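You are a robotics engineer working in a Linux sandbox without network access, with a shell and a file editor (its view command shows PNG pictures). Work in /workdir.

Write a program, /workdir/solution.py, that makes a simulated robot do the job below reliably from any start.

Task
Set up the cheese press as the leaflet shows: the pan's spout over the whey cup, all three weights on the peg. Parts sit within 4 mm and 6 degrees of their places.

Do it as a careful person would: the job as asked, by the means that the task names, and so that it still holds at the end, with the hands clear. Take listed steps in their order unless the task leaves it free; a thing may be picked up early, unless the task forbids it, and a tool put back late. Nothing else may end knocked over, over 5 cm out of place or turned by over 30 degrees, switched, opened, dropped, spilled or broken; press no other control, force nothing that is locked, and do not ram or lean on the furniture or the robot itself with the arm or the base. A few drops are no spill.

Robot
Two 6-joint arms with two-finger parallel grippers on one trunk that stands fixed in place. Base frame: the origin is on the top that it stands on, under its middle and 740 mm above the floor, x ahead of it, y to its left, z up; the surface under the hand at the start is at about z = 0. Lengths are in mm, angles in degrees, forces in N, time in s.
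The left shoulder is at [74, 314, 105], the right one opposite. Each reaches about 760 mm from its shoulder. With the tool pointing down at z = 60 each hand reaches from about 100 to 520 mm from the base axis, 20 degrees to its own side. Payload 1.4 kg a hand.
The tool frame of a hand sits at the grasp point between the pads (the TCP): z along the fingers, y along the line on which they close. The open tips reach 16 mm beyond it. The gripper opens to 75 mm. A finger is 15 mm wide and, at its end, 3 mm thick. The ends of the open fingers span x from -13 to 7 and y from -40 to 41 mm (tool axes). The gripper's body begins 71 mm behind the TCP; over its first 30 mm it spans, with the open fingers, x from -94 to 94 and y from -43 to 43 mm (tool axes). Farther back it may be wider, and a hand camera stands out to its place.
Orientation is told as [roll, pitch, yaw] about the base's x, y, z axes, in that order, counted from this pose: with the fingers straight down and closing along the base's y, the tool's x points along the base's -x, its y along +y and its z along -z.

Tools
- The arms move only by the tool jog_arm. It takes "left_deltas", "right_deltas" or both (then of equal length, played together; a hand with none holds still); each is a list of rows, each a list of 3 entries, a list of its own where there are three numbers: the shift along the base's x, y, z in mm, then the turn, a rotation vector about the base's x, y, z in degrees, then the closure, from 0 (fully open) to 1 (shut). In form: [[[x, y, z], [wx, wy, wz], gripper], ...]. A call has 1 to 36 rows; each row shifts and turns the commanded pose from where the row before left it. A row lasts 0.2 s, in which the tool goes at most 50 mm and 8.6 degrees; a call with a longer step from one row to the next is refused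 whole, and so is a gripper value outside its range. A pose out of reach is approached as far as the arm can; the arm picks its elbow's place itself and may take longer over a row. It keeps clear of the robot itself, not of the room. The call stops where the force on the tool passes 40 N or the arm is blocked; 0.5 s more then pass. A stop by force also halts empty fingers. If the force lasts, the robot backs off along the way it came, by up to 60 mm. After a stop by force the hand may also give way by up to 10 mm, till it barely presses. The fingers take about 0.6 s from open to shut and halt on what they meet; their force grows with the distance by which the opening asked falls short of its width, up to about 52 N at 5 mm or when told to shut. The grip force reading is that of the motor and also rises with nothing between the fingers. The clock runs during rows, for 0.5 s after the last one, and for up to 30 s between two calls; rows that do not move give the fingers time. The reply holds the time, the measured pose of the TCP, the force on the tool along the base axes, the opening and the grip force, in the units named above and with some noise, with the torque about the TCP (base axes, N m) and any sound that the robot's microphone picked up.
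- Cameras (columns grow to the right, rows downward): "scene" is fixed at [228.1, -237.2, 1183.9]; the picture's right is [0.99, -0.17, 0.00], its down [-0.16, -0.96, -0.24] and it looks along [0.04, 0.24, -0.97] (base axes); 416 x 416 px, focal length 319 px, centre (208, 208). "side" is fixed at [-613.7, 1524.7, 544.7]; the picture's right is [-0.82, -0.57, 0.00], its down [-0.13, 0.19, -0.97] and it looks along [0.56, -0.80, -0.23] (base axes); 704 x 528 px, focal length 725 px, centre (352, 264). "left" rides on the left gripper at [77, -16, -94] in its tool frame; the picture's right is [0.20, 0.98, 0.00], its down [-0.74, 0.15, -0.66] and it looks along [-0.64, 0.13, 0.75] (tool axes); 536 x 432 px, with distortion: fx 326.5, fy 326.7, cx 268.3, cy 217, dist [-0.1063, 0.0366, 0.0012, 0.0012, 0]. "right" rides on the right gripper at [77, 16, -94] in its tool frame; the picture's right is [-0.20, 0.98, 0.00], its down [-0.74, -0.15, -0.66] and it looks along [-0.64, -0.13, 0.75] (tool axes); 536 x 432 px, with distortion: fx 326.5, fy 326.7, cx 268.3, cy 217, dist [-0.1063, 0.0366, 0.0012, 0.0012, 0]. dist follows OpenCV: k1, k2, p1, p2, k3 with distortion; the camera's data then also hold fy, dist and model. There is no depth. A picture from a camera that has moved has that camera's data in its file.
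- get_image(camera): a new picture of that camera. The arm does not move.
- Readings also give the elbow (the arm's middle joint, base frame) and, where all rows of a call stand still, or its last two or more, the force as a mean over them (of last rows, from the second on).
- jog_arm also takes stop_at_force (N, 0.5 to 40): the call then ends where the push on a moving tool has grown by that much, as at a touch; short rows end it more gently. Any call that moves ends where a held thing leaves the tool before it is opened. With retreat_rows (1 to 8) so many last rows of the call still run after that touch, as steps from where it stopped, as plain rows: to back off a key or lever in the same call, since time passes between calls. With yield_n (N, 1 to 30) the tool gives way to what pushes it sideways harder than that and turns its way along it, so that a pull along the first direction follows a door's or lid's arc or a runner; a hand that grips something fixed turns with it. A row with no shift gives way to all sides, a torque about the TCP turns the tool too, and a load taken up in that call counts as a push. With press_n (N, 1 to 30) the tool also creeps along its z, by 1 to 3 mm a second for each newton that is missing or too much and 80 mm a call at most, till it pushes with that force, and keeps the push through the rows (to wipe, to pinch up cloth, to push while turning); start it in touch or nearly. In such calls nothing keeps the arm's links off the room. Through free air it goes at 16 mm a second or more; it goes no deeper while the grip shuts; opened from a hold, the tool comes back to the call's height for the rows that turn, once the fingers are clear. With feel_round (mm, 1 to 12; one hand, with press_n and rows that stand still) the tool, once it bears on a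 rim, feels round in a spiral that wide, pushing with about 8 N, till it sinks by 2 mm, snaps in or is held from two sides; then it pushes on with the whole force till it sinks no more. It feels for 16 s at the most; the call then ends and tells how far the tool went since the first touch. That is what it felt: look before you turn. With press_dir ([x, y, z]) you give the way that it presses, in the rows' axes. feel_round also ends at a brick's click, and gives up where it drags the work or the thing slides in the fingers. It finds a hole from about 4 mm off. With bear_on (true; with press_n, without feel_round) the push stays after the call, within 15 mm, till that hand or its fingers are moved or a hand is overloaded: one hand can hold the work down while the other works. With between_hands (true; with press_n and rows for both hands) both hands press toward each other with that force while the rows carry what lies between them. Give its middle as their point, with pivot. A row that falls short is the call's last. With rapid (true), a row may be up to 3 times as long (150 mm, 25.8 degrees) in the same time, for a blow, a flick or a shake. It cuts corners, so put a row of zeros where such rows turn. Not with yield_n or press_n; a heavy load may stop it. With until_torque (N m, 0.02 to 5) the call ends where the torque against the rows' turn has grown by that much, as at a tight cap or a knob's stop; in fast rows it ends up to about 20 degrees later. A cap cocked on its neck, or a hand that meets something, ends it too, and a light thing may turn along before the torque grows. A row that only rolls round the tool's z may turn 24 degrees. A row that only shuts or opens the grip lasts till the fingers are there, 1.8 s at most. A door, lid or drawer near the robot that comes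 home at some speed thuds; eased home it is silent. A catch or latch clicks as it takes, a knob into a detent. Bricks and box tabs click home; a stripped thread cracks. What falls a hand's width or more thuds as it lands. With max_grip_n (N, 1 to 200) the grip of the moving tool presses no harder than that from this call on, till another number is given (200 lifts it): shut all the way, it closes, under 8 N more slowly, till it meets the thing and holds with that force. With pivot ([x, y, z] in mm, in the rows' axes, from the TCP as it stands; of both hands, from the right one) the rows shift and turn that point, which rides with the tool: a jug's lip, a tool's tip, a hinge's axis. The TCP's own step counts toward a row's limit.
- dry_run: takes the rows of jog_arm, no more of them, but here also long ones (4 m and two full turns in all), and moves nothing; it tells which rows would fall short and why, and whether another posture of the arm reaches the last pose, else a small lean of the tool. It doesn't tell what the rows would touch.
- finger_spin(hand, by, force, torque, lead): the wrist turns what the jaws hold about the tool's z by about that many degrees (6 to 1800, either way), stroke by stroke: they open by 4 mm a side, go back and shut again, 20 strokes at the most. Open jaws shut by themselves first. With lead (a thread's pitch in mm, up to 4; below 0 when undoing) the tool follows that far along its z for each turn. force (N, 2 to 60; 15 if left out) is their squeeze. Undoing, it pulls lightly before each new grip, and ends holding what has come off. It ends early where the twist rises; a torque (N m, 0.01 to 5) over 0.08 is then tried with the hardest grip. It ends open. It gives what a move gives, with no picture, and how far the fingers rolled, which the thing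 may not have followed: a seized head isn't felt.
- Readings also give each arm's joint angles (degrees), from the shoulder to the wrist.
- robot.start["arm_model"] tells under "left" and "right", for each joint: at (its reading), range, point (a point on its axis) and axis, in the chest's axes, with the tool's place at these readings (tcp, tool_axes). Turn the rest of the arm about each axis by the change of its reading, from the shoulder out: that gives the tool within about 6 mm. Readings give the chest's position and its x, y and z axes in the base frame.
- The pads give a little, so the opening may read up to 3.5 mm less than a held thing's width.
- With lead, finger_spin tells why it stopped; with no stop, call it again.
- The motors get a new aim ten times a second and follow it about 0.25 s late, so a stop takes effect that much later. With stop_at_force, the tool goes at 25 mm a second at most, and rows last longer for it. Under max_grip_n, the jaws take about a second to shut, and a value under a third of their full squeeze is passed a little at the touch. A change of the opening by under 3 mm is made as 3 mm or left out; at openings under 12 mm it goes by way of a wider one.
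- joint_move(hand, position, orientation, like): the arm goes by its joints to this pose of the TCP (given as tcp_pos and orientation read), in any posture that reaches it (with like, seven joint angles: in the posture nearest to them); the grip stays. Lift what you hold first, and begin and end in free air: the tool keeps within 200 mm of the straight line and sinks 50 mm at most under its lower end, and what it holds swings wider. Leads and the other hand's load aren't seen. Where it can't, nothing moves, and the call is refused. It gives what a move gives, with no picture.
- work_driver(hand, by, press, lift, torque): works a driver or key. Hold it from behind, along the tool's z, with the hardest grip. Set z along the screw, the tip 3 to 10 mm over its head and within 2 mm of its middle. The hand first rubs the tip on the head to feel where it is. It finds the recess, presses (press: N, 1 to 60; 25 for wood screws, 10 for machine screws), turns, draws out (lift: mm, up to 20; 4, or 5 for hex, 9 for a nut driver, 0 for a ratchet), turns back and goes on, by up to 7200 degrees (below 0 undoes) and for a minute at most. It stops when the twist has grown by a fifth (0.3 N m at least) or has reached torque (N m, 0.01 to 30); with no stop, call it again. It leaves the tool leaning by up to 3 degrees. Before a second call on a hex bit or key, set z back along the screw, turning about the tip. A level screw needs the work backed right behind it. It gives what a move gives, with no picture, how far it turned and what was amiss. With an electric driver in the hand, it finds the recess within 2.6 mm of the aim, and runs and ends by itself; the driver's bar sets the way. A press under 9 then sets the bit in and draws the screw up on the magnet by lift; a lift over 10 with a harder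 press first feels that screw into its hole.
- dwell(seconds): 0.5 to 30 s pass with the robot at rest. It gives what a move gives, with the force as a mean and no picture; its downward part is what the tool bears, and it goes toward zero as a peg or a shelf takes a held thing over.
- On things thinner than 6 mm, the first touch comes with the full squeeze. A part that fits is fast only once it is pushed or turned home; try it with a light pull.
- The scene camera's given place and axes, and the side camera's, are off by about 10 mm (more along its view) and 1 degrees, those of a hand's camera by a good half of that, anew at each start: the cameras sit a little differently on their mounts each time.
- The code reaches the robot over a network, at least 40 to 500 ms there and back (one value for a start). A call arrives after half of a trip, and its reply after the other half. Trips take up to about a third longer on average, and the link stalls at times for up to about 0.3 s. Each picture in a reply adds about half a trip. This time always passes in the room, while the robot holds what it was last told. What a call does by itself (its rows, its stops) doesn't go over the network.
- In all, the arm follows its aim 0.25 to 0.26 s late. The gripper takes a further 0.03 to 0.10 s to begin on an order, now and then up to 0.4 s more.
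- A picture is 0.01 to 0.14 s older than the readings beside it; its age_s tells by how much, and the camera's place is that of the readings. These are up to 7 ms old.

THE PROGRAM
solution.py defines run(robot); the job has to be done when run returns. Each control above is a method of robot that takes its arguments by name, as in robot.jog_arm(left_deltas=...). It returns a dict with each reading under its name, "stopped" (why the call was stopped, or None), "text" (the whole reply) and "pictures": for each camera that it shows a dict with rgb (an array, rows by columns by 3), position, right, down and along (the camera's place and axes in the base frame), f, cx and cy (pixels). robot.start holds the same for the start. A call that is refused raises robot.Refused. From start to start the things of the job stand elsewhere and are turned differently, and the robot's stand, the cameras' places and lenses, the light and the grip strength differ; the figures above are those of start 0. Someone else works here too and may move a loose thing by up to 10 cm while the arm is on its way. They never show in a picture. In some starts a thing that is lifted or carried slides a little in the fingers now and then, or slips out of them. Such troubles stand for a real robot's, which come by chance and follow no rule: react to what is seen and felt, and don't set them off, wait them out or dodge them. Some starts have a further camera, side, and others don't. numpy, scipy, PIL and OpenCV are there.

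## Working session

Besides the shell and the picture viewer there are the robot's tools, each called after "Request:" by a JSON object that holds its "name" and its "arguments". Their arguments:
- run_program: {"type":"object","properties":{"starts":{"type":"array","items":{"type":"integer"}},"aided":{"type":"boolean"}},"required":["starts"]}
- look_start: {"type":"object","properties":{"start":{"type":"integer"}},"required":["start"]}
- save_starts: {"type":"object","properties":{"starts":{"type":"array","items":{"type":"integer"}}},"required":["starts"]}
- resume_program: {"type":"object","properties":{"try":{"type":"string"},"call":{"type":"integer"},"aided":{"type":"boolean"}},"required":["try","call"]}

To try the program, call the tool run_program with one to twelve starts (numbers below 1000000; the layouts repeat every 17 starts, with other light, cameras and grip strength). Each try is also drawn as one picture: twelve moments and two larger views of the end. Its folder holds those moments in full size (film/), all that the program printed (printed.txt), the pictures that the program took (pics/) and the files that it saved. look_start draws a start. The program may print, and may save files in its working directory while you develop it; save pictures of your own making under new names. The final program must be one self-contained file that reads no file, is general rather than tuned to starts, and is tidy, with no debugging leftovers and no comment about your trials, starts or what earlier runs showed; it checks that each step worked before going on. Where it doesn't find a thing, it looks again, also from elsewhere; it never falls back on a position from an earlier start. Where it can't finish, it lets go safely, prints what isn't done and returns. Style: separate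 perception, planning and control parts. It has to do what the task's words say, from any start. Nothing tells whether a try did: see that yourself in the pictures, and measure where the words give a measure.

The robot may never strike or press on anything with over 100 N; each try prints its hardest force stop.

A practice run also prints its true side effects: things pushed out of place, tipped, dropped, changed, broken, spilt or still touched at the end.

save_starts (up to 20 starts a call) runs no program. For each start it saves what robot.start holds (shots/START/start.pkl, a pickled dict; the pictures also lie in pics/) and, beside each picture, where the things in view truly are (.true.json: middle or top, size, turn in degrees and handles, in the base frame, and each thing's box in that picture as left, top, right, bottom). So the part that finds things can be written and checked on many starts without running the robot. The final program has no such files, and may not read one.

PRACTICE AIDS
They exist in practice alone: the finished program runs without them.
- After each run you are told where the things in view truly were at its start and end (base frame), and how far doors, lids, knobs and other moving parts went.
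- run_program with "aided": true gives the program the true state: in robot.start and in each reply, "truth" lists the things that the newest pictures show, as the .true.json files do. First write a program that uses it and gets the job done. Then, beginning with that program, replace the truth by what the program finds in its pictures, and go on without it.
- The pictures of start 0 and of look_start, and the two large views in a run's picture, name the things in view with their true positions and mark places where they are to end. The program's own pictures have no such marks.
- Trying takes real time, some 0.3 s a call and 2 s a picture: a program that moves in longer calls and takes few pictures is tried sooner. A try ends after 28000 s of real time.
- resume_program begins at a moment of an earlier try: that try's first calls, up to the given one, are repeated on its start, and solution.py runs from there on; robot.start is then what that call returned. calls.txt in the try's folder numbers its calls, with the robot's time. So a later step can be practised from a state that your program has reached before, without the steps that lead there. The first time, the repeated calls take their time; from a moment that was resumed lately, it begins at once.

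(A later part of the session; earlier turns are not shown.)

```bash
cd /workdir && cat src/8_*.py src/9_*.py
```

```text
# ======================================================================================
# Control: the soft joints are led past their friction and their sag
# ======================================================================================

FRICTION = np.array([.25, .6, .52, .65, .5, .42])
STIFFNESS = np.array([1.4, 1.4, 1.4, .25, .25, .25])
CLOSE_ENOUGH = np.array([.04, .04, .04, .1, .1, .15])
Pace = namedtuple('Pace', 'shift turn')
LIMIT, FAST, LADEN, SLOW, CREEP = Pace(47, 8.1), Pace(40, 7), Pace(26, 5), Pace(12, 3), Pace(4, 1.5)


class Stopped(Trouble):
    """The robot ended a move early."""


class Hand:
    """Drives one arm and its gripper. Paths and poses are true ones, not readings."""

    def __init__(self, robot, name, limb):
        self.robot, self.name, self.limb, self.kinematics = robot, name, limb, limb.kinematics
        self.command, self.closure, self.push = limb.readings.copy(), 0., ()
        self.bias, self.empty_bias, self.friction = np.zeros(6), np.zeros(6), FRICTION.copy()

    def send(self, commands, **options):
        """Plays commanded joint angles, one to a row; a step that is too long for a row is split."""
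        path = np.r_[[self.command], commands]
        commands = np.concatenate([np.linspace(a, b, int(rows) + 2)[1:]
                                   for a, b, rows in zip(path, path[1:], self.strides(path, LIMIT))])
        for first in range(0, len(commands), 36):
            chunk = np.r_[[self.command], commands[first:first + 36]]
            reply = self.jog(self.kinematics.tool(chunk), options)
            self.command = chunk[-1]
            self.limb.read(read_tool(reply, self.name))
            self.limb.width = reply[self.name + '_grip_width']
            if reply['stopped'] or 'out of reach' in reply['text']:
                self.command, self.bias = self.limb.readings - self.sag(self.limb.readings), np.zeros(6)
                raise Stopped(f"the {self.name} arm stopped: {reply['stopped'] or 'out of reach'}")

    def jog(self, poses, options):
        steps = np.diff(poses[:, :3, 3], axis=0)
        turns = Rotation.from_matrix((poses[1:] @ inverse(poses[:-1]))[:, :3, :3]).as_rotvec(degrees=True)
        deltas = {self.name + '_deltas': [[list(step), list(spun), self.closure] for step, spun in zip(steps, turns)]}
        try:
            if steps.any() and 'fall short' in self.robot.dry_run(**deltas)['text']:
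                raise OutOfReach(f'the {self.name} arm can not get there')
            return self.robot.jog_arm(**deltas, **options)
        except self.robot.Refused as refusal:
            raise OutOfReach(f'the {self.name} arm refused: {refusal}') from refusal

    def strides(self, path, pace):
        """How many rows each step of a path takes."""
        steps = np.diff(self.kinematics.tool(path), axis=0)
        turns = norm(steps[:, :3, :3], axis=(1, 2)) / (np.sqrt(2) * DEG)
        return np.maximum(norm(steps[:, :3, 3], axis=1) / pace.shift, turns / pace.turn)

    def sag(self, joints):
        return self.kinematics.torques(joints, self.limb.load + self.push) / STIFFNESS

    def timed(self, path, pace):
        """A path cut into rows that start and end gently."""
        fine = np.concatenate([np.linspace(a, b, int(norm(b - a) / 2) + 2)[1:] for a, b in zip(path, path[1:])])
        fine = np.r_[path[:1], fine]
        length = np.r_[0, np.cumsum(self.strides(fine, pace) + 1e-9)]
        for count in range(1, 1000):
            speeds = np.minimum(1, np.minimum(np.arange(1, count + 1) / 2.5, np.arange(count, 0, -1) ** 1.5 / 5))
            if speeds.sum() >= length[-1]:
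                break
        marks = np.cumsum(speeds) * length[-1] / speeds.sum()
        return np.array([np.interp(marks, length, column) for column in fine.T]).T

    def follow(self, path, pace, free=True):
        """Leads the joints along a path. In free air, what they miss at its end teaches their friction."""
        limb, before = self.limb, self.limb.readings
        start = limb.joints()
        anchor, way, commands = start - limb.error(before), np.zeros(6), []
        for joints in self.timed(np.r_[[start], path], pace):
            target = joints - limb.error(joints - limb.errors[0])
            moving = np.abs(target - anchor) > CLOSE_ENOUGH
            way, anchor = np.where(moving, np.sign(target - anchor), way), np.where(moving, target, anchor)
            commands.append(target - self.sag(target) + self.bias + way * self.friction)
        self.send(np.array(commands + commands[-1:]))
        if free:
            missed = np.clip(target - limb.readings, -1.5, 1.5)
            stuck = (way != 0) & ((limb.readings - before) * way < CLOSE_ENOUGH / 2)
            missed = np.where(stuck, way * np.maximum(missed * way, .1), missed)
            self.bias += .4 * missed
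            self.friction = np.clip(.9 * self.friction + .1 * FRICTION + .25 * way * missed, .2 * FRICTION, 2 * FRICTION)

    def line(self, start, end):
        """Joint angles along the straight way between two tool poses."""
        twist = to_twist(inverse(start) @ end)
        shares = np.linspace(0, 1, int(norm(twist) / 10) + 2)[:, None]
        path = self.kinematics.solve(start @ from_twist(shares * twist))
        readings = path[1:] - self.limb.errors[0]
        if not ((readings > JOINT_LOW - .01) & (readings < JOINT_HIGH + .01)).all():
            raise OutOfReach(f'the {self.name} arm can not get there')
        return path

    def glide(self, tool, pace=SLOW, free=True):
        self.follow(self.line(self.limb.pose(), tool)[1:], pace, free)

    def miss(self, tool, point):
        """How far a point of the tool frame is from where the tool pose would have it."""
        return (carry(tool, point[None]) - carry(self.limb.pose(), point[None]))[0]

    def settle(self, tool, point=np.zeros(3), across=1., along=1.5, tries=7):
        """Corrects until the point is where the tool pose wants it. Returns whether it got there."""
        for attempt in range(tries + 1):
            miss, turned = self.miss(tool, point), norm(to_twist(inverse(tool) @ self.limb.pose())[3:])
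            if norm(miss[:2]) < across and abs(miss[2]) < along and turned < 1:
                return True
            if attempt < tries:
                self.glide(tool)
        return False

    def press(self, tool, push=0, wiggle=0):
        """Goes to a pose in touch with the work, pushing the load down (N) and circling (mm) if asked."""
        load = self.limb.load
        circle = [shift(*point) @ tool for point in ring(wiggle, 0, 6)] if wiggle else []
        path = np.r_[self.line(self.limb.pose(), tool)[1:], self.kinematics.solve(np.array(circle + [tool]))]
        self.push = tuple((link, place, -push / 9.81) for link, place, _ in load)
        try:
            self.follow(path, SLOW if tool[2, 3] > self.limb.pose()[2, 3] + 20 else CREEP, False)
        finally:
            self.push = ()

    def sink(self):
        """Goes straight down until the load bears on something."""
        height = np.inf
        while height - self.limb.pose()[2, 3] > 2:
            height = self.limb.pose()[2, 3]
            self.press(shift(z=-10) @ self.limb.pose())

    def open(self, width):
        self.closure = 1 - width / OPENING
        if abs(width - self.limb.width) > 1.5:
            self.send(np.array([self.command] * 2))

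    def wait(self):
        self.send(np.array([self.command] * 4))

    def holds(self, width):
        """Whether the shut fingers stand as far apart as a thing of this width keeps them."""
        return max(width - 5, 1.2) < self.limb.width < width + 4

    def unload(self):
        """Stops bearing the load, so that the hand stays put when it opens."""
        tool = self.limb.pose()
        self.limb.load, self.bias = (), (self.bias + self.empty_bias) / 2
        self.glide(tool, free=False)

    def shut(self, force):
        self.closure, self.empty_bias = 1., self.bias.copy()
        self.send(np.array([self.command] * 3), max_grip_n=force)


# ======================================================================================
# The job
# ======================================================================================

# A seat lies on a parent. The entry is the height over it at which the part first may touch, and
# guides are (thing, height) whose axes the part has to meet there. The play is the misfit allowed.
Seat = namedtuple('Seat', 'parent local entry guides play', defaults=((), 3.5))
TRIES = 9
SURE = .8


class Missing(Trouble):
    """A thing isn't where it was thought to be."""

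    def __init__(self, thing):
        super().__init__(f'the {thing.kind.name} was not in sight')
        self.thing = thing


class NotFound(Trouble):
    """A thing is nowhere to be seen."""


def seat_pose(seat, height=0):
    """A pose over the seat. At the entry it is in line with the guides, wherever they truly stand."""
    pose = seat.parent.pose() @ seat.local
    offsets = [carry(inverse(pose) @ thing.pose(), np.array([(0, 0, z)]))[0, :2] for thing, z in seat.guides]
    return pose @ shift(*np.mean(offsets or [(0, 0)], axis=0) * np.clip(1.5 * height / seat.entry, 0, 1), height)


def points_at_stake(thing, seat):
    """Points round a thing's foot as it hovers over its seat, and round what it has to meet."""
    radius = thing.shape.half[1] * 1.1
    points = [carry(seat_pose(seat), ring(radius, seat.entry + z, 10)) for z in (1, HOVER + 8)]
    points += [carry(guide.pose(), ring(12, z - 40, 4)) for guide, z in seat.guides if guide.kind is POST]
    points += [carry(seat_pose(seat), ring(12, 30, 12, 90))] * (thing.kind is PAN)
    return np.concatenate(points)


def misfit(thing, seat):
    """How far a thing is from its seat: sideways, upward, and in degrees."""
    offset, period = inverse(seat_pose(seat)) @ thing.pose(), thing.kind.period
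    yaw = (bearing(offset[:3, 0]) + period / 2) % period - period / 2 if period else 0
    return norm(offset[:2, 3]), offset[2, 3], np.hypot(tilt(offset), yaw)


def is_seated(thing, seat):
    across, above, angle = misfit(thing, seat)
    return max(across, abs(above), angle - .5) < seat.play


class Job:
    def __init__(self, robot):
        self.robot, self.world = robot, World(robot.start)
        self.hands = {limb: Hand(robot, name, limb) for name, limb in self.world.limbs.items()}
        add = self.world.add
        self.base, self.plate, self.mould, self.pan, self.follower, self.cup, self.rack, self.block = (
            add(kind) for kind in (BASE, PLATE, MOULD, PAN, FOLLOWER, CUP, RACK, BLOCK))
        self.weights, self.posts = [add(WEIGHT) for _ in range(3)], []
        self.todo, self.done = [], {}

    def leaflet(self):
        """The steps in their order. The holes that lie farthest from the rack are filled first."""
        base, rack_place = self.base, self.rack.pose()[:3, 3]
        shoulder = min((limb.kinematics.shoulder for limb in self.hands), key=lambda place: norm(place - rack_place))
        holes = sorted(shift(*HOLES.T, 20), key=lambda hole: -norm((base.pose() @ hole)[:3, 3] - shoulder))
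        posts = sorted(self.posts, key=lambda post: norm(post.pose()[:3, 3] - shoulder))
        weights = sorted(self.weights, key=lambda weight: -weight.pose()[0, 3])
        return [(self.cup, Seat(base, shift(CUP_SEAT, 0, 6), 5)),
                (self.pan, Seat(base, shift(z=50), 4)),
                (self.mould, Seat(base, shift(z=56), 14, [(self.pan, 10)])),
                (self.follower, Seat(base, shift(z=111), 25, [(self.mould, 70)])),
                (self.block, Seat(base, shift(z=123), 25, [(self.follower, 35)])),
                *[(post, Seat(base, hole, 30)) for post, hole in zip(posts, holes)],
                (self.plate, Seat(base, shift(z=168), 37, [(post, 180) for post in posts])),
                *[(weight, Seat(base, shift(z=z), 273 - z, [(self.plate, 100)]))
                  for weight, z in zip(weights, (182, 208, 234))]]

    def on_table(self, pose):
        return Seat(self.world.table, pose, BOARD, play=10)

    # ---------------------------------------------------------------- moving about

    def route(self, limb, joints, wanted=28):
        space = Space(self.world, limb, other_at=self.world.other(limb).joints())
        if norm(joints - limb.joints()) > 1:
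            path = plan_route(space, limb.joints(), joints, self.world.random, wanted)
            self.hands[limb].follow(path[1:], LADEN if space.held else FAST)

    def travel(self, limb, tool):
        """Takes a hand to a pose by a clear route; the other arm makes way if it must."""
        joints, other = limb.kinematics.solve(tool), self.world.other(limb)
        if np.isnan(joints).any():
            raise OutOfReach('the pose is too far')
        if Space(self.world, limb, other_at=other.joints()).gaps(joints[None])[0, -1] < 15:
            self.rest(other)
        try:
            self.route(limb, joints)
        except OutOfReach:
            self.rest(other)
            self.route(limb, joints)

    def rest(self, limb, swings=(20, 50, 85, 125)):
        """Takes an arm out of the way, to the first of the swings at which it is clear of everything."""
        self.route(limb, plan_rest(self.world, limb, swings))

    def unfold(self):
        """Lifts both hands straight off the table and swings them back, out of the scene camera's view."""
        for limb, hand in self.hands.items():
            tool = limb.pose()
            swing = bearing(tool[:3, 3] - limb.kinematics.shoulder)
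            lean = turn('z', swing) @ turn('y', -16) @ turn('z', -swing)
            rise = hand.line(tool, frame((*tool[:2, 3], max(tool[2, 3], 185)), (lean @ tool)[:3, :3]))
            rests = np.array([beside_shoulder(limb, angle) for angle in (swing * limb.kinematics.side, PARKED)])
            hand.follow(np.r_[rise[1:], limb.kinematics.solve(rests)], FAST)

    # ---------------------------------------------------------------- looking

    def picture(self, name):
        return self.world.develop(name, self.robot.get_image(camera=name)['pictures'][name])

    def look(self, limb, wanted=()):
        """Takes a picture with a hand and measures what it shows. Returns the things that were seen."""
        return self.world.observe(self.picture(self.hands[limb].name), wanted)

    def watch(self, limb, points, other_at=None, least=25, **options):
        """Brings a hand's camera to where it sees the points. Returns whether it got there."""
        other_at = self.world.other(limb).joints() if other_at is None else other_at
        for joints in plan_views(self.world, limb, points, other_at, least, **options)[:3]:
            try:
                self.route(limb, joints, least + 3)
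            except OutOfReach:
                continue
            self.hands[limb].open(OPENING)
            return True
        return False

    def nearest_free(self, place):
        limbs = [limb for limb in self.hands if not self.world.held_by(limb)]
        return min(limbs, key=lambda limb: norm(limb.kinematics.shoulder[:2] - place))

    def survey(self):
        """Finds all parts, and learns from the base where the arms truly are."""
        self.unfold()
        overview = self.picture('scene')
        for thing in self.world.things:
            self.world.find(overview, thing, TABLE_AREA)
        self.world.note_bare_table(overview)
        for limb in self.hands:
            self.world.calibrate(self.picture(self.hands[limb].name))
        for limb in self.hands:
            self.learn_arm(limb)
        self.find_missing()
        self.rack.shape = rack(SOCKETS, False)
        for x in SOCKETS:
            post = self.world.add(POST)
            post.put(self.rack, self.rack.pose() @ shift(x), variance(.5, .5, .3, 1.5, 1.5, .1))
            post.located = True
            self.posts.append(post)
        self.todo = self.leaflet()

    def learn_arm(self, limb):
        """Looks at the base from several sides."""
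        visited, seen = [], 0
        while seen < 3 and len(visited) < 8:
            if not self.base.located:
                self.search(self.base)
            self.watch(limb, carry(self.base.pose(), ring(100, 50, 16)), least=45, unlike=visited, distance=280)
            visited.append(limb.joints())
            picture = self.picture(self.hands[limb].name)
            self.world.calibrate(picture)
            seen += self.base in self.world.observe(picture, [self.base])
            self.base.located = len(visited) - seen not in (2, 4)
        self.rest(limb)

    def find_missing(self):
        for thing in self.world.things:
            if not thing.located:
                self.search(thing)

    def search(self, thing):
        """Looks for a thing from above the table, then with the hands: near its last place first."""
        world, last = self.world, thing.last_place
        for limb in self.hands:
            self.rest(limb, (PARKED, 85, 50))
        overview = self.picture('scene')
        world.review(overview, set(world.located()) - set(self.done) - {self.rack, *self.posts})
        if last is not None and world.find(overview, thing, around(last, 130)):
            return
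        if world.find(overview, thing, TABLE_AREA):
            return
        centres = list(mesh((220, 420), range(-520, 600, 210)))
        if last is not None:
            centres = [last, last] + sorted(centres, key=lambda centre: norm(centre - last))
        visited = []
        for centre in centres:
            limb = self.nearest_free(centre)
            if self.watch(limb, ring(100, 20, 12, *centre), least=35, unlike=visited[-1:], distance=320):
                visited.append(limb.joints())
                picture = self.picture(self.hands[limb].name)
                world.observe(picture, ())
                if world.find(picture, thing, around(centre, 150)):
                    return
        raise NotFound(f'the {thing.kind.name} was not found')

    # ---------------------------------------------------------------- picking up

    def pick(self, thing, seat):
        """Grips a thing and lifts it. Returns the move that the grasp was chosen for."""
        world, grip, move = self.world, thing.kind.grip, None
        self.see_facing(thing)
        across, above, _ = misfit(thing, seat)
        lift = max(38, seat.entry + HOVER - above) if across < 20 else 38
        for _ in range(4):
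            last, move = move, plan_move(world, thing, lift, seat_pose(seat), seat.entry, move and move.limb)
            limb, hand = move.limb, self.hands[move.limb]
            ready = thing.pose() @ move.grasp @ shift(z=-APPROACH)
            off = to_twist(inverse(ready) @ limb.pose())
            if last and norm(off[:3]) < 14 and norm(off[3:]) < 12:
                break
            hand.open(grip.opening)
            self.travel(limb, ready)
            self.expect(limb, thing)
        try:
            self.grip(hand, thing, move.grasp)
        except Trouble:
            thing.spoilt.append(thing.pose() @ move.grasp)
            world.disturb(thing)
            hand.open(grip.opening)
            hand.glide(limb.pose() @ shift(z=-(inverse(ready) @ limb.pose())[2, 3]))
            raise
        world.take(limb, thing, move.grasp)
        hand.settle(shift(z=lift) @ limb.pose(), across=6, along=6, tries=2)
        self.expect(limb, thing)
        return move

    def grip(self, hand, thing, grasp):
        grip = thing.kind.grip
        hand.settle(thing.pose() @ grasp @ shift(z=-32), across=2.5, along=3, tries=2)
        self.expect(hand.limb, thing)
        hand.settle(thing.pose() @ grasp, across=1.6, along=1.6, tries=4)
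        hand.shut(grip.force)
        if not hand.holds(grip.width):
            raise Trouble(f'the fingers shut to {hand.limb.width:.0f} mm on the {thing.kind.name}')

    def expect(self, limb, thing):
        if thing not in self.look(limb, [thing]):
            raise Missing(thing)

    def see_facing(self, thing):
        """Looks at a thing from above until it shows which way it faces."""
        visited = []
        while not thing.facing_known:
            if len(visited) == 4:
                raise Trouble(f'the {thing.kind.name} does not show which way it faces')
            limb = self.nearest_free(thing.pose()[:2, 3])
            self.watch(limb, carry(thing.pose(), ring(95, 18, 16)), least=35, unlike=visited, distance=260)
            visited.append(limb.joints())
            self.expect(limb, thing)

    # ---------------------------------------------------------------- putting down

    def place(self, thing, seat):
        """Carries the held thing over its seat, lines it up by sight, and lowers it. Leaves it gripped."""
        limb, hover = thing.parent, seat.entry + HOVER
        hand, turned = self.hands[limb], plan_placing(self.world, thing, seat_pose(seat), seat.entry)

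        def tool_at(height):
            return seat_pose(seat, height) @ turned @ inverse(thing.local)

        clear = standoff(seat_pose(seat), seat.entry)
        self.travel(limb, tool_at(clear))
        for _ in range(3):
            self.world.let_slide(thing, 1.5)
            self.line_up(hand, thing, seat, tool_at)
            try:
                hand.settle(tool_at(seat.entry + 3.5), thing.local[:3, 3], 1.1, 2.5, 6)
                if self.lower(hand, thing, seat, tool_at):
                    return
            except (Missing, OutOfReach):
                hand.press(tool_at(clear))
                raise
            hand.press(tool_at(hover))
        raise Trouble(f'the {thing.kind.name} would not go in')

    def line_up(self, hand, thing, seat, tool_at):
        """Hovers the thing over its seat. The other hand watches, from further sides while doubt is left."""
        limb, hover, watcher = hand.limb, seat.entry + HOVER, self.world.other(hand.limb)
        sweep = limb.kinematics.solve(np.array([limb.pose(), tool_at(0), tool_at(0) @ shift(z=-RETREAT)]))
        sweep, mate = sweep[~np.isnan(sweep).any(1)], seat.guides[0][0] if seat.guides else seat.parent
        for view in range(1 if mate is self.world.table else 3):
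            doubt = self.world.doubt_between(thing, mate)
            if view and spread(doubt) < SURE and thing.facing_known:
                break
            if not self.watch(watcher, points_at_stake(thing, seat), sweep, doubt=doubt):
                self.rest(watcher)
            for round_ in range(4):
                self.check(thing, seat)
                off = to_twist(inverse(limb.pose()) @ tool_at(hover))
                if norm(off[3:]) > 15:
                    raise Trouble(f'the {thing.kind.name} has turned in the hand')
                if view + round_ and norm(hand.miss(tool_at(hover), thing.local[:3, 3])[:2]) < 2.5:
                    break
                hand.settle(tool_at(hover), thing.local[:3, 3], 2, 3, 2)

    def check(self, thing, seat):
        """Both hands look at the held thing and at what it goes on."""
        supports = [support for support, _ in seat.guides] + [self.base] * (seat.parent is self.base)
        seen = set()
        for limb in (thing.parent, self.world.other(thing.parent)):
            seen.update(self.look(limb, [thing] + supports))
        if thing not in seen:
            raise Missing(thing)
        if supports and not seen.intersection(supports):
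            raise Missing(self.base)

    def lower(self, hand, thing, seat, tool_at):
        """Lowers the thing and slides it to the middle of its seat. Returns whether it is seen to sit."""
        for round_ in range(4):
            stuck = self.descend(hand, thing, seat, tool_at)
            self.world.touch(thing, [guide for guide, _ in seat.guides])
            self.check(thing, seat)
            across, above, _ = misfit(thing, seat)
            if stuck or round_ == 3 or above < 2.5 and (across < 1.2 + .4 * round_ or not seat.guides):
                break
            if above < 2.5:
                middle = seat_pose(seat)[:2, 3] - thing.pose()[:2, 3]
                hand.settle(shift(*middle, .5) @ hand.limb.pose(), thing.local[:3, 3], .6, 1.5, 4)
        return is_seated(thing, seat)

    def descend(self, hand, thing, seat, tool_at):
        """Goes down in steps, pushing a little where the thing sticks. Returns whether it stayed stuck."""
        above, push = misfit(thing, seat)[1], 0
        while above > 1.8 and push < 12:
            step = 6 if push or above > seat.entry - 10 or above < 12 else min(20, above - 6)
            hand.press(tool_at(max(above - step, 0)), push, 1.5 * (push > 3))
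            before, above = above, misfit(thing, seat)[1]
            push = push + 3 if before - above < 1.5 and above > 1.8 else 0
        if push:
            hand.press(hand.limb.pose())
        return push > 0

    def release(self, thing, parent):
        """Lets go without a jerk, draws back along the fingers, and looks at the thing."""
        limb = thing.parent
        hand = self.hands[limb]
        hand.unload()
        self.world.leave(thing, parent)
        hand.open(release_width(thing.kind))
        hand.glide(limb.pose() @ shift(z=-RETREAT))
        wanted = [thing] + [parent] * (parent is self.base)
        if thing not in self.look(limb, wanted) + self.look(self.world.other(limb), wanted):
            self.watch(limb, carry(thing.pose(), thing.shape.balls()[:, :3] * (1.2, 1.2, 1)))
            self.expect(limb, thing)
        self.see_facing(thing)

    def set_aside(self, thing):
        """Puts the held thing down where it can stand, to be gripped anew."""
        if thing.kind is POST:
            free = [x for x in SOCKETS if all(misfit(post, Seat(self.rack, shift(x), 24))[0] > 20
                                              for post in self.posts if post is not thing)]
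            seat = Seat(self.rack, shift(free[0]), 24)
        else:
            seat = self.on_table(plan_stopover(self.world, thing))
        self.place(thing, seat)
        self.release(thing, self.rack if thing.kind is POST else None)

    # ---------------------------------------------------------------- the steps

    def fit(self, thing, seat):
        """Brings one part to its seat from wherever it is, and sees that it sits there."""
        setbacks, trouble = 0, None
        for _ in range(TRIES):
            try:
                if trouble:
                    last, trouble = trouble, None
                    self.recover(last)
                self.find_missing()
                move = None
                if not thing.held:
                    move, setbacks = self.pick(thing, seat), 0
                if setbacks >= 2:
                    self.set_aside(thing)
                elif move and norm(move.goal - seat_pose(seat)) > 25:
                    self.place(thing, self.on_table(move.goal))
                    self.release(thing, None)
                else:
                    self.place(thing, seat)
                    self.release(thing, seat.parent)
                    if is_seated(thing, seat):
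                        return
            except NotFound:
                raise
            except Trouble as error:
                trouble, setbacks = error, setbacks + 1
        raise Trouble(f'the {thing.kind.name} is not in its place' + (f': {trouble}' if trouble else ''))

    def recover(self, trouble):
        """Brings the belief up to date after something has gone amiss."""
        for limb, hand in self.hands.items():
            thing = self.world.held_by(limb)
            if thing:
                hand.wait()
                if not hand.holds(thing.kind.grip.width):
                    self.world.lose(thing)
                    hand.open(thing.kind.grip.opening)
                elif isinstance(trouble, Missing) and trouble.thing is thing:
                    self.world.let_slide(thing, 8)
        if isinstance(trouble, Missing) and not trouble.thing.held:
            self.world.lose(trouble.thing)

    def assemble(self):
        while self.todo:
            thing, seat = self.todo[0]
            self.fit(thing, seat)
            self.done[thing] = self.todo.pop(0)[1]

    def inspect(self):
        """Looks the press over from both sides, and puts what is not in its place back on the list."""
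        for limb in self.hands:
            if self.watch(limb, carry(self.base.pose(), np.r_[ring(75, 60, 10), ring(50, 220, 6)]), least=40, distance=330):
                self.look(limb, list(self.done))
            self.rest(limb)
        self.todo = [(thing, seat) for thing, seat in self.done.items() if not is_seated(thing, seat)]

    def withdraw(self):
        """Puts down whatever a hand still holds, and takes both hands away."""
        for limb, hand in self.hands.items():
            thing = self.world.held_by(limb)
            with suppress(Trouble):
                if thing:
                    self.set_aside(thing)
            with suppress(Trouble):
                if thing and thing.held:
                    hand.sink()
                    self.release(thing, None)
            with suppress(Trouble):
                self.rest(limb)


def run(robot):
    job = Job(robot)
    try:
        job.survey()
        job.assemble()
        job.inspect()
    except Trouble as trouble:
        print(f'Stopped: {trouble}.')
    job.withdraw()
    if job.todo or not job.done:
        print('Not in place:', ', '.join(thing.kind.name for thing, _ in job.todo) or 'all parts')
    else:
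        print('The cheese press is set up.')
```

```bash
cd /workdir && cat dev/wrap.py dev/trace.py dev/build.py dev/rep.sh dev/dv.py dev/ed.py; ls runs | tail -30
```

```text
# ---- dev wrapper (never part of the final program) ----
import os, sys, time, pickle, traceback, json, io
np.set_printoptions(precision=1, suppress=True, linewidth=200)
cv2.setNumThreads(1)
_NAMES = {'cheese press base': BASE, 'guide post': POST, 'whey cup': CUP, 'drip pan': PAN, 'filled cheese mould': MOULD,
          'round follower': FOLLOWER, 'pusher block': BLOCK, 'pressing plate': PLATE, 'iron weight': WEIGHT}
_KINDS = [BASE, CUP, PAN, MOULD, FOLLOWER, BLOCK, POST, PLATE, WEIGHT, RACK]
class _D: n = 0; t = 0; truth = None; fits = []; out = None; job = None; pic = None; picn = 0
def _log(*a):
    print(*a, file=_D.out, flush=True)
def _short(t): return t.kind.name.split()[-1][:3]
class _Robot:
    def __init__(s, r): s._r = r; s.Refused = r.Refused; s.start = r.start
    def __getattr__(s, name):
        f = getattr(s._r, name)
        def call(*a, **k):
            if name == 'get_image': _flush()
            rep = f(*a, **k); _D.n += 1; _D.t = rep.get('time_s', _D.t)
            _D.truth = rep.pop('truth', None) or (None if name == 'get_image' else _D.truth)
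            _D.last = rep if name not in ('get_image', 'dry_run') else getattr(_D, 'last', rep)
            if name == 'dry_run':
                if 'fall short' in rep['text']: _log(f'  #{_D.n} ! ' + rep['text'][:200])
            elif name != 'get_image':
                extra = [l for l in rep['text'].split('\n') if l and not l.startswith(('left_', 'right_', 'chest', 'time_s', 'truth')) and 'joints allow' not in l]
                if extra or rep['stopped']: _log(f'  #{_D.n} ! {rep["stopped"]} {extra}'[:400])
            return rep
        return call
def _true(t):
    k = _NAMES[t['name']]; off = {'cheese press base': 36.5, 'drip pan': 26.5}.get(t['name'], 0)
    return frame(t['centre']) @ turn('z', t['yaw']) @ shift(-off, 0, -t['size'][2] / 2)
def _err(thing):
    c = [t for t in _D.truth or [] if _NAMES.get(t['name']) is thing.kind]
    if not c: return ''
    off = {BASE.name: 36.5, PAN.name: 26.5}.get(thing.kind.name, 0)
    mid = lambda t: carry(thing.pose(), np.array([(off, 0, t['size'][2] / 2)]))[0] - t['centre']
    t = min(c, key=lambda t: norm(mid(t))); e = mid(t)
    return f"[{e[0]:.0f},{e[1]:.0f},{e[2]:.0f}|{tilt(thing.pose()):.0f}/{t['tilt']:.0f}]"
def _flush():
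    if _D.pic is None: return
    p, n, name = _D.pic; S = 1.5
    im = cv2.resize(np.ascontiguousarray(p.raw[..., ::-1]), None, fx=S, fy=S, interpolation=cv2.INTER_CUBIC)
    for t, T, good in _D.fits:
        P, D = t.visible(T)
        if not len(P): continue
        u, nn, _ = t.linearise(T, P, D); o, c = p.nearest_edges(u, nn, 1.5); w = c / (1 + (o / .9) ** 4)
        for a, b in zip(u, w):
            c = ((a + .5) * S - .5) * 16
            cv2.circle(im, (int(c[0]), int(c[1])), 14, ((0, 255, 0) if good else (255, 255, 0)) if b > .35 else (0, 0, 255), -1, cv2.LINE_AA, 4)
    cv2.putText(im, f'{n} {name}', (4, 22), 0, .8, (0, 255, 255), 2)
    cv2.imwrite(f'ov/{n:03d}.jpg', im, [1, 88]); _D.fits = []; _D.pic = None
def _patch(cls, name):
    def deco(f):
        o = getattr(cls, name); setattr(cls, name, lambda s, *a, **k: f(o, s, *a, **k))
    return deco
@_patch(World, 'develop')
def _(o, s, name, data):
    p = o(s, name, data); p.raw = np.asarray(data['rgb']); _D.pic = p, _D.n, name
    cv2.imwrite(f'raw/{_D.n:03d}.png', p.raw[..., ::-1]); _snap(f'raw/{_D.n:03d}.pkl', (s, name, {k: v for k, v in data.items() if k != 'rgb'}, _D.truth))
    return p
@_patch(World, 'try_fit')
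def _(o, s, picture, thing, *a):
    f = o(s, picture, thing, *a); e = inverse(picture.camera.pose()) @ thing.pose()
    if a and _D.tried and not (f.quality > max(_D.tried[1].quality + .12, GOOD_FIT + .05) and f.points > .7 * _D.tried[1].points): return f
    _D.wide = f'W{_D.tried[1].quality * 100:.0f}>' if a and _D.tried else ''
    _D.tried = (thing, f, norm((f.pose - e)[:3, 3]), s.tracker(picture, thing)); return f
@_patch(World, 'measure')
def _(o, s, picture, thing, *a, **k):
    _D.tried = None; g = o(s, picture, thing, *a, **k)
    if _D.tried:
        _, f, d, t = _D.tried; _D.fits.append((t, f.pose, g))
        _D.words.append((thing, f"{'' if g else '~'}{_short(thing)}{_D.wide}{f.quality * 100:.0f}/{f.points}d{d:.0f}"))
    return g
_D.words = []
@_patch(World, 'observe')
def _(o, s, picture, *a, **k):
    _D.words = []; r = o(s, picture, *a, **k)
    _log(f'  #{_D.n} see {_D.pic[2][0] if _D.pic else "?"}:', ' '.join(w + _err(t) for t, w in _D.words)); return r
@_patch(World, 'find')
def _(o, s, picture, thing, *a, **k):
    r = o(s, picture, thing, *a, **k)
    _log(f'  #{_D.n} find {_short(thing)} {bool(r)} {thing.pose()[:3, 3]} {_err(thing)}')
    if r: _D.fits.append((s.tracker(picture, thing), inverse(picture.camera.pose()) @ thing.pose(), True))
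    return r
@_patch(World, 'doubt_between')
def _(o, s, *a):
    r = o(s, *a); _log(f'  doubt {spread(r):.2f} z{r[2, 2] ** .5:.2f}'); return r
@_patch(World, 'find_spout')
def _(o, s, picture, pan):
    b = bearing(pan.pose()[:3, 0]); k, pan.facing_known = pan.facing_known, False; o(s, picture, pan)
    tr = [t['yaw'] for t in _D.truth or [] if t['name'] == 'drip pan']
    _log(f'  spout {pan.facing_known} {b:.1f}>{bearing(pan.pose()[:3, 0]):.1f} {tr}'); pan.facing_known |= k
@_patch(World, 'calibrate')
def _(o, s, picture):
    if picture.limb.calibrated: return
    r = o(s, picture); _log(f'  #{_D.n} calibrate {picture.limb.calibrated}', to_twist(inverse(picture.limb.told_mount) @ picture.camera.local)); return r
@_patch(Hand, 'follow')
def _(o, s, path, pace, *a, **k):
    before = s.limb.pose()
    try: o(s, path, pace, *a, **k)
    finally:
        T = s.kinematics.tool(path[-1]); m = s.limb.pose()
        _log(f"  #{_D.n} t{_D.t:.0f} mv {s.name[0]} v{pace.shift} n{len(path)} d{norm((T - before)[:3, 3]):.0f} to{T[:3, 3].round().astype(int)} off{(m - T)[:3, 3]} {norm(to_twist(inverse(T) @ m)[3:]):.1f}deg F{np.round(_D.last[s.name + '_ft_force']).astype(int)} ")
_D.sends = []
@_patch(Hand, 'send')
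def _(o, s, commands, **k):
    e = dict(h=s.name, n=_D.n, t0=_D.t, c0=s.command.copy(), q0=s.limb.readings.copy(), cs=np.array(commands), load=s.limb.load, bias=s.bias.copy(), fr=s.friction.copy(), who=[f.name for f in traceback.extract_stack()])
    o(s, commands, **k); e.update(q=s.limb.readings.copy(), t=_D.t, F=_D.last[s.name + '_ft_force'], M=_D.last[s.name + '_ft_torque']); _D.sends.append(e)
for _n in ('open', 'shut'):
    @_patch(Hand, _n)
    def _(o, s, *a, _n=_n, **k):
        r = o(s, *a, **k); _log(f"  #{_D.n} {_n} {s.name[0]} {a} -> w{s.limb.width} f{_D.last[s.name + '_finger_force']}"); return r
_D.hit = set()
def _stress(what, thing):
    """STRESS: e.g. drop.pos:.5,move.all:.2"""
    if (what, id(thing)) in _D.hit: return False
    _D.hit.add((what, id(thing)))
    p = dict(x.split(':') for x in STRESS.split(',') if x)
    return _D.rng.random() < float(p.get(f'{what}.{_short(thing)}', p.get(what + '.all', 0)))
@_patch(Job, 'expect')
def _(o, s, limb, thing):
    if thing.held and STRESS and _stress('drop', thing):
        h = s.hands[limb]; _log('STRESS drop', _short(thing)); h.open(min(75, thing.kind.grip.width + 14)); h.wait()
        if thing.kind is not CUP: h.shut(30)
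        else: limb.width = 0; h.wait = lambda: h.__dict__.pop('wait')
        raise Stopped('injected slip')
    return o(s, limb, thing)
@_patch(Job, 'pick')
def _(o, s, thing, seat):
    for t in (thing, s.base):
        if STRESS and not t.parent and _stress('move', t) and (t is thing or not s.done):
            v = ring(_D.rng.uniform(25, 70), 0, 12)[_D.rng.integers(12)]; _log('STRESS move', _short(t), v)
            t.local = shift(*v) @ t.local @ turn('z', _D.rng.uniform(-25, 25))
    return o(s, thing, seat)
for _n in TRACE:
    @_patch(Job, _n)
    def _(o, s, *a, _n=_n, **k):
        if _n == 'see_facing' and a[0].facing_known: return
        _log(f"{_n} {' '.join(_short(x) if isinstance(x, Thing) else s.hands[x].name for x in a if isinstance(x, (Thing, Limb)))} #{_D.n} t{_D.t:.0f}")
        if _n == 'fit': _snap(f'snap/{_D.n}.pkl', s)
        try: r = o(s, *a, **k)
        except Trouble as e:
            if not hasattr(e, 'told'): e.told = 1; _log(f'TROUBLE in {_n}: {e!r} @{[f.name for f in traceback.extract_tb(e.__traceback__) if f.name[0] not in "_<"]}')
            raise
        if isinstance(r, (bool, np.bool_)) and not r: _log(f'  {_n} -> {r}')
        if _n in ('lower', 'fit'): _log(f'  {_n} misfit', np.array(misfit(*a[-3 if _n == 'lower' else 0:][:2])))
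        if isinstance(r, Move): _log(f'  move {s.hands[r.limb].name} goal {r.goal[:3, 3]} value {r.value:.2f} lean {180 - tilt(r.grasp):.0f} grasp {r.grasp[:3, 3]} held {(inverse(a[0].local))[:3, 3]}')
        return r
class _P(pickle.Pickler):
    def persistent_id(s, x):
        if isinstance(x, _Robot): return 'robot'
        if isinstance(x, Kind): return ('kind', x.name)
        if isinstance(x, Shape):
            for k in _KINDS:
                if x is k.shape: return ('shape', k.name)
        if isinstance(x, type) and globals().get(x.__name__) is x: return ('class', x.__name__)
        if isinstance(x, Trouble): return ('class', 'Trouble')
class _U(pickle.Unpickler):
    def persistent_load(s, p):
        if p == 'robot': return s.robot
        if p[0] == 'class': return globals()[p[1]]
        k = next(k for k in _KINDS if k.name == p[1]); return k if p[0] == 'kind' else k.shape
def _snap(path, x):
    with open(path, 'wb') as f: _P(f).dump(x)
def _load(path, robot=None):
    u = _U(open(path, 'rb')); u.robot = robot; return u.load()
_run = run
def run(robot):
    _D.out = open('out.txt', 'w'); t0 = time.time()
    for d in ('ov', 'raw', 'snap'): os.makedirs(d, exist_ok=True)
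    _D.rng = np.random.default_rng(int(np.asarray(robot.start['pictures'][next(iter(robot.start['pictures']))]['rgb']).sum()) if robot.start.get('pictures') else 0)
    r = _Robot(robot); _D.last = robot.start; _D.truth = robot.start.pop('truth', None)
    try:
        if RESUME:
            _D.n = int(RESUME.split('/')[-1][:-4]); job = _load(RESUME, r); Job.survey = lambda s: None
            Job.__init__ = lambda s, robot: s.__dict__.update(job.__dict__) or [setattr(h, 'robot', robot) for h in s.hands.values()] and None
        _run(r)
    except Exception as e:
        _log(traceback.format_exc() if not isinstance(e, Trouble) else 'GAVE UP'); print('EXC', repr(e)[:100])
    try:
        _flush(); tr = robot.get_image(camera='scene').get('truth')
        b = _true(next(t for t in tr if t['name'] == 'cheese press base')); w = []
        for t in tr:
            k = _NAMES.get(t['name'])
            if k in (None, BASE): continue
            T = inverse(b) @ _true(t); xy = T[:2, 3] - (CUP_SEAT * (k is CUP), 0)
            w.append(f"{k.name.split()[-1][:3]}{min(norm(xy - h) for h in (HOLES if k is POST else [0])):.1f}z{T[2, 3]:.0f}" + (f"y{(bearing(T[:3, 0]) + k.period / 2) % k.period - k.period / 2:.0f}" if k.period else '') + (f"t{t['tilt']:.0f}" if t['tilt'] > .5 else ''))
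        _log('final', *w)
    except Exception: pass
    pickle.dump(_D.sends, open('sends.pkl', 'wb'))
    _flush(); _log(f'end #{_D.n} t{_D.t:.0f} real{time.time() - t0:.0f} cpu{time.process_time():.0f}')
TRACE = ['survey', 'fit', 'pick', 'place', 'lower', 'release', 'search', 'watch', 'rest', 'recover', 'set_aside', 'learn_arm', 'withdraw', 'line_up', 'inspect', 'see_facing']
"""build.py [final] [resume=path]"""
import sys,glob
a=dict(x.split('=') if '=' in x else (x,1) for x in sys.argv[1:])
s=''.join(open(f).read() for f in sorted(glob.glob('/workdir/src/[0-9]*.py'))).rstrip('\n')+'\n'
if 'final' not in a:
    s+=f"\nRESUME = {a.get('resume')!r}\nSTRESS = {a.get('stress', '')!r}\n"+open('/workdir/dev/trace.py').read()+open('/workdir/dev/wrap.py').read()
compile(s,'solution.py','exec');open('/workdir/solution.py','w').write(s);print(len(s.split('\n')),'lines')
#!/bin/bash
# rep.sh NNN : troubles per start
for d in /workdir/runs/$1_start*; do echo "== ${d##*start} $(grep '^end' $d/out.txt) $(grep '^final' $d/out.txt)"; grep -E '^(STRESS|TROUBLE|search|set_aside|Traceback|.* ! |  lower -> )' $d/out.txt | sed 's/TROUBLE in //' | cut -c1-${W:-170} | grep -v ' ! stopped in row' | uniq -c | head -${N:-10}; done
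"""src + wrapper helpers for loading snapshots"""
import glob as _g, os as _o
_o.environ.setdefault('OPENBLAS_NUM_THREADS','1')
for _f in sorted(_g.glob('/workdir/src/[0-9]*.py')): exec(compile(open(_f).read(),_f,'exec'))
RESUME=None;STRESS='';TRACE=[]
exec(compile(open('/workdir/dev/wrap.py').read(),'wrap','exec'))
_D.out=sys.stdout;load=_load;D=_D;flush=_flush;short=_short;err=_err
_fc=_U.find_class
_U.find_class=lambda s,m,n: globals()[n] if m.startswith('<') else pickle.Unpickler.find_class(s,m,n)
def rundir(k): return sorted(_g.glob(f'/workdir/runs/*{k}*'))[-1]
def shot(k,n):
    d=rundir(k);W,name,data,truth=_load(f'{d}/raw/{n:03d}.pkl');data['rgb']=cv2.imread(f'{d}/raw/{n:03d}.png')[...,::-1];_D.truth=truth;_D.n=n
    p=Picture(data);p.camera,p.limb=W.cameras[name],W.limbs.get(name);p.raw=data['rgb'];_D.pic=p,n,name;_D.fits=[]
    if p.limb: p.mask(gripper_solids(p.limb.width),p.camera.local)
    return W,p
def show():
    n=_D.pic[1];os.chdir('/workdir/tmp');os.makedirs('ov',exist_ok=True);_flush();cv2.imwrite('a.png',cv2.imread(f'ov/{n:03d}.jpg'))
def sub(p,*pairs):
    s=open(p).read()
    for a,b in pairs:
        assert s.count(a)==1,(p,a,s.count(a))
        s=s.replace(a,b)
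    open(p,'w').write(s)
def cut(p,a,b,new):
    s=open(p).read();i=s.index(a);j=s.index(b,i) if b else len(s);open(p,'w').write(s[:i]+new+s[j:])
017_start108
017_start109
017_start110
017_start111
017_start112
017_start113
018_start114
018_start115
018_start116
018_start117
018_start118
018_start119
018_start121
018_start122
018_start123
018_start124
018_start125
018_start129
019_start204
019_start205
019_start206
019_start207
019_start208
019_start209
019_start210
019_start211
019_start212
019_start213
019_start214
019_start215
```

```bash
cd /workdir && for d in runs/018_start* runs/019_start*; do echo "${d##*start} $(grep '^final' $d/out.txt | cut -c7-200)"; done; echo; grep -H -A4 'left the tool' runs/01[78]_start*/out.txt | grep -E 'left the tool|mv|shut' | cut -c1-190 | head -30
```

```text
114 pos0.5z20 pos0.6z20 pos0.2z20 pos0.4z20 cup1.3z6 pan0.7z50y0 mou1.9z56 fol1.3z110 blo0.9z122 pla1.1z168y0 wei0.9z234 wei0.1z208 wei0.1z182
115 pos0.4z20 pos1.2z20 pos0.6z20 pos1.1z20 cup1.7z6 pan0.0z50y-2 mou2.1z56 fol1.0z110 blo1.2z122 pla1.0z168y0 wei1.3z234 wei0.2z208 wei0.2z182
116 pos0.3z20 pos0.3z20 pos1.1z20 pos1.3z20 cup1.1z6 pan1.2z50y1 mou3.8z56 fol3.8z110 blo2.9z122 pla1.2z168y0 wei1.1z208 wei1.1z234 wei0.7z182
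117 pos0.7z20 pos0.7z20 pos1.1z20 pos0.7z20 cup1.2z6 pan0.8z50y0 mou1.8z56 fol1.6z110 blo1.5z122 pla0.9z168y1 wei0.6z234 wei0.9z208 wei0.5z182
118 pos1.1z20 pos1.9z20 pos1.5z20 pos0.2z20 cup1.7z6 pan0.9z50y-1 mou2.1z56 fol3.5z110 blo2.6z122 pla1.9z168y0 wei2.6z234 wei2.6z208 wei1.7z182
119 pos0.5z20 pos1.3z20 pos1.0z20 pos0.6z20 cup2.2z6 pan2.2z50y-1 mou1.1z56 fol2.3z110 blo2.1z122 pla1.1z168y1 wei174.5z4t10 wei1.1z208 wei0.2z182
121 pos0.3z20 pos0.5z20 pos0.9z20 pos1.4z20 cup0.7z6 pan2.0z50y1 mou2.1z56 fol1.7z110 blo1.7z122 pla0.7z168y0 wei1.6z234 wei0.6z208 wei0.8z182
122 pos0.7z20 pos1.3z20 pos0.5z20 pos0.3z20 cup1.7z6 pan0.9z50y1 mou0.7z56 fol2.1z110 blo2.0z122 pla1.2z168y0 wei0.7z234 wei2.1z208 wei2.1z182
123 pos0.8z20 pos0.4z20 pos1.2z20 pos1.3z20 cup1.1z6 pan1.5z50y0 mou1.1z56 fol1.4z110 blo1.2z122 pla0.4z168y1 wei0.4z234 wei0.4z208 wei0.7z182
124 pos1.1z20 pos0.9z20 pos1.1z20 pos0.2z20 cup0.9z6 pan1.0z50y-1 mou1.3z56 fol2.2z110 blo2.2z122 pla1.4z168y0 wei261.8z7t16 wei199.7z8 wei207.5z8
125 pos1.0z20 pos0.8z20 pos1.5z20 pos0.7z20 cup1.0z6 pan0.1z50y1 mou0.9z56 fol1.9z110 blo0.9z122 pla0.2z168y0 wei1.6z234 wei1.1z208 wei1.6z182
129 pos1.3z20t1 pos0.3z20 pos1.4z20t1 pos0.3z20 cup1.4z6 pan1.5z50y-1 mou1.0z56 fol1.2z110 blo1.2z122 pla1.2z168y-3 wei0.5z234 wei0.6z208 wei1.6z182
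204 pos0.5z20 pos0.3z20 pos1.0z20 pos1.5z20 cup1.6z6 pan1.0z50y-1 mou1.9z56 fol4.1z110 blo3.9z122 pla1.3z168y0 wei168.6z5t13 wei2.1z208 wei0.2z182
205 pos0.4z20 pos1.2z20t1 pos1.2z20t1 pos2.5z20t1 cup1.9z6 pan0.8z50y-1 mou0.5z56 fol1.9z110 blo0.9z122 pla1.9z168y-3 wei0.5z234 wei0.5z208 wei2.5z182
206 pos1.1z20 pos0.5z20 pos0.9z20 pos0.4z20 cup0.8z6 pan1.0z50y0 mou0.8z56 fol0.8z110 blo0.6z122 pla1.6z168y0 wei1.6z234 wei1.7z208 wei1.7z182
207 pos0.7z20 pos0.4z20 pos1.5z20 pos0.3z20 cup1.8z6 pan1.3z50y1 mou1.1z56 fol0.7z110 blo1.7z122 pla1.7z168y0 wei1.3z234 wei1.7z208 wei0.7z182
208 pos365.5z8 pos311.5z8 pos55.0z-84t90 pos0.7z20 cup1.5z6 pan1.5z50y0 mou0.4z56 fol1.6z110 blo1.8z122 pla346.3z8y-73 wei201.5z8 wei200.8z8 wei211.1z8
209 pos403.8z8 pos252.4z-62t90 pos1.1z20 pos5.6z20t3 cup1.4z6 pan1.3z50y1 mou1.1z56 fol206.4z16t105 blo191.0z8t104 pla377.4z8y-71 wei261.8z7t16 wei199.7z8 wei206.9z8
210 pos0.9z20 pos0.6z20 pos0.5z20 pos0.7z20 cup0.7z6 pan1.1z50y0 mou0.2z56 fol0.2z110 blo1.1z122 pla1.1z168y0 wei1.1z234 wei2.1z208 wei1.4z182
211 pos318.3z8t5 pos268.1z8t5 pos221.9z8t6 pos0.5z20 cup0.9z6 pan1.5z50y0 mou1.5z56 fol1.8z110 blo2.5z122 pla331.7z8y74 wei225.7z8 wei148.4z8 wei193.4z8
212 pos467.6z8 pos415.2z8 pos363.6z8 pos313.1z8 cup404.1z8 pan1.8z50y2 mou3.0z56 fol4.1z112 blo540.4z6t16 pla454.9z8y-17 wei321.3z8 wei301.6z8 wei328.0z8
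213 pos389.6z8 pos337.1z8 pos285.9z8 pos230.6z8t5 cup0.6z6 pan0.1z50y1 mou1.8z56 fol0.9z110 blo1.7z122 pla373.3z8y80 wei213.7z8 wei214.6z8 wei251.6z8
214 pos0.9z20 pos0.3z20 pos1.1z20 pos0.7z20 cup1.3z6 pan1.4z50y1 mou1.1z56 fol0.6z110 blo0.6z122 pla1.1z168y0 wei2.0z234 wei2.0z208 wei1.1z182
215 pos436.1z8 pos387.4z8 pos334.1z8 pos277.7z8t1 cup1.0z6 pan1.0z50y-4 mou2.1z56 fol1.9z110 blo1.3z122 pla399.9z8y-72 wei266.4z8 wei237.4z8 wei247.0z8

runs/018_start122/out.txt:  #40 ! stopped in row 7 (right hand): the held thing left the tool; the commanded pose is now the measured one ['stopped in row 7 (right hand): the held thing left
runs/018_start122/out.txt-  #40 t82 mv r v12 n4 d38 to[ 181 -381   75] off[ 0.2 -0.2  1.1] 0.2deg F[ 2 -1 -1] 
runs/018_start122/out.txt:TROUBLE in pick: Stopped('the right arm stopped: stopped in row 7 (right hand): the held thing left the tool; the commanded pose is now the measured one') @['pick',
runs/018_start122/out.txt:  #259 ! stopped in row 6 (left hand): the held thing left the tool; the commanded pose is now the measured one ['stopped in row 6 (left hand): the held thing left 
runs/018_start122/out.txt-  #259 t325 mv l v12 n4 d38 to[271 -26 110] off[ 2.1 -0.4  0.4] 0.4deg F[ 0  0 -1] 
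runs/018_start122/out.txt:TROUBLE in pick: Stopped('the left arm stopped: stopped in row 6 (left hand): the held thing left the tool; the commanded pose is now the measured one') @['pick', '
runs/018_start122/out.txt:  #748 ! stopped in row 5 (left hand): the held thing left the tool; the commanded pose is now the measured one ['stopped in row 5 (left hand): the held thing left 
runs/018_start122/out.txt-  #748 t833 mv l v26 n3 d394 to[364 228 290] off[-27.6 296.5 -79. ] 4.4deg F[ 0  0 -1] 
runs/018_start122/out.txt:TROUBLE in place: Stopped('the left arm stopped: stopped in row 5 (left hand): the held thing left the tool; the commanded pose is now the measured one') @['place',
runs/018_start122/out.txt:  #1002 ! stopped in row 7 (left hand): the held thing left the tool; the commanded pose is now the measured one ['stopped in row 7 (left hand): the held thing left
runs/018_start122/out.txt-  #1002 t1072 mv l v12 n4 d38 to[256 406  66] off[3.8 3.7 9.1] 2.7deg F[ 0  3 -1] 
runs/018_start122/out.txt:TROUBLE in pick: Stopped('the left arm stopped: stopped in row 7 (left hand): the held thing left the tool; the commanded pose is now the measured one') @['pick', '
runs/018_start123/out.txt:  #672 ! stopped in row 7 (left hand): the held thing left the tool; the commanded pose is now the measured one ['stopped in row 7 (left hand): the held thing left 
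runs/018_start123/out.txt-  #672 t751 mv l v12 n4 d38 to[466 298  64] off[ 9.1 -0.7 16.6] 3.1deg F[-1 -1 -1] 
runs/018_start123/out.txt:TROUBLE in pick: Stopped('the left arm stopped: stopped in row 7 (left hand): the held thing left the tool; the commanded pose is now the measured one') @['pick', '
```

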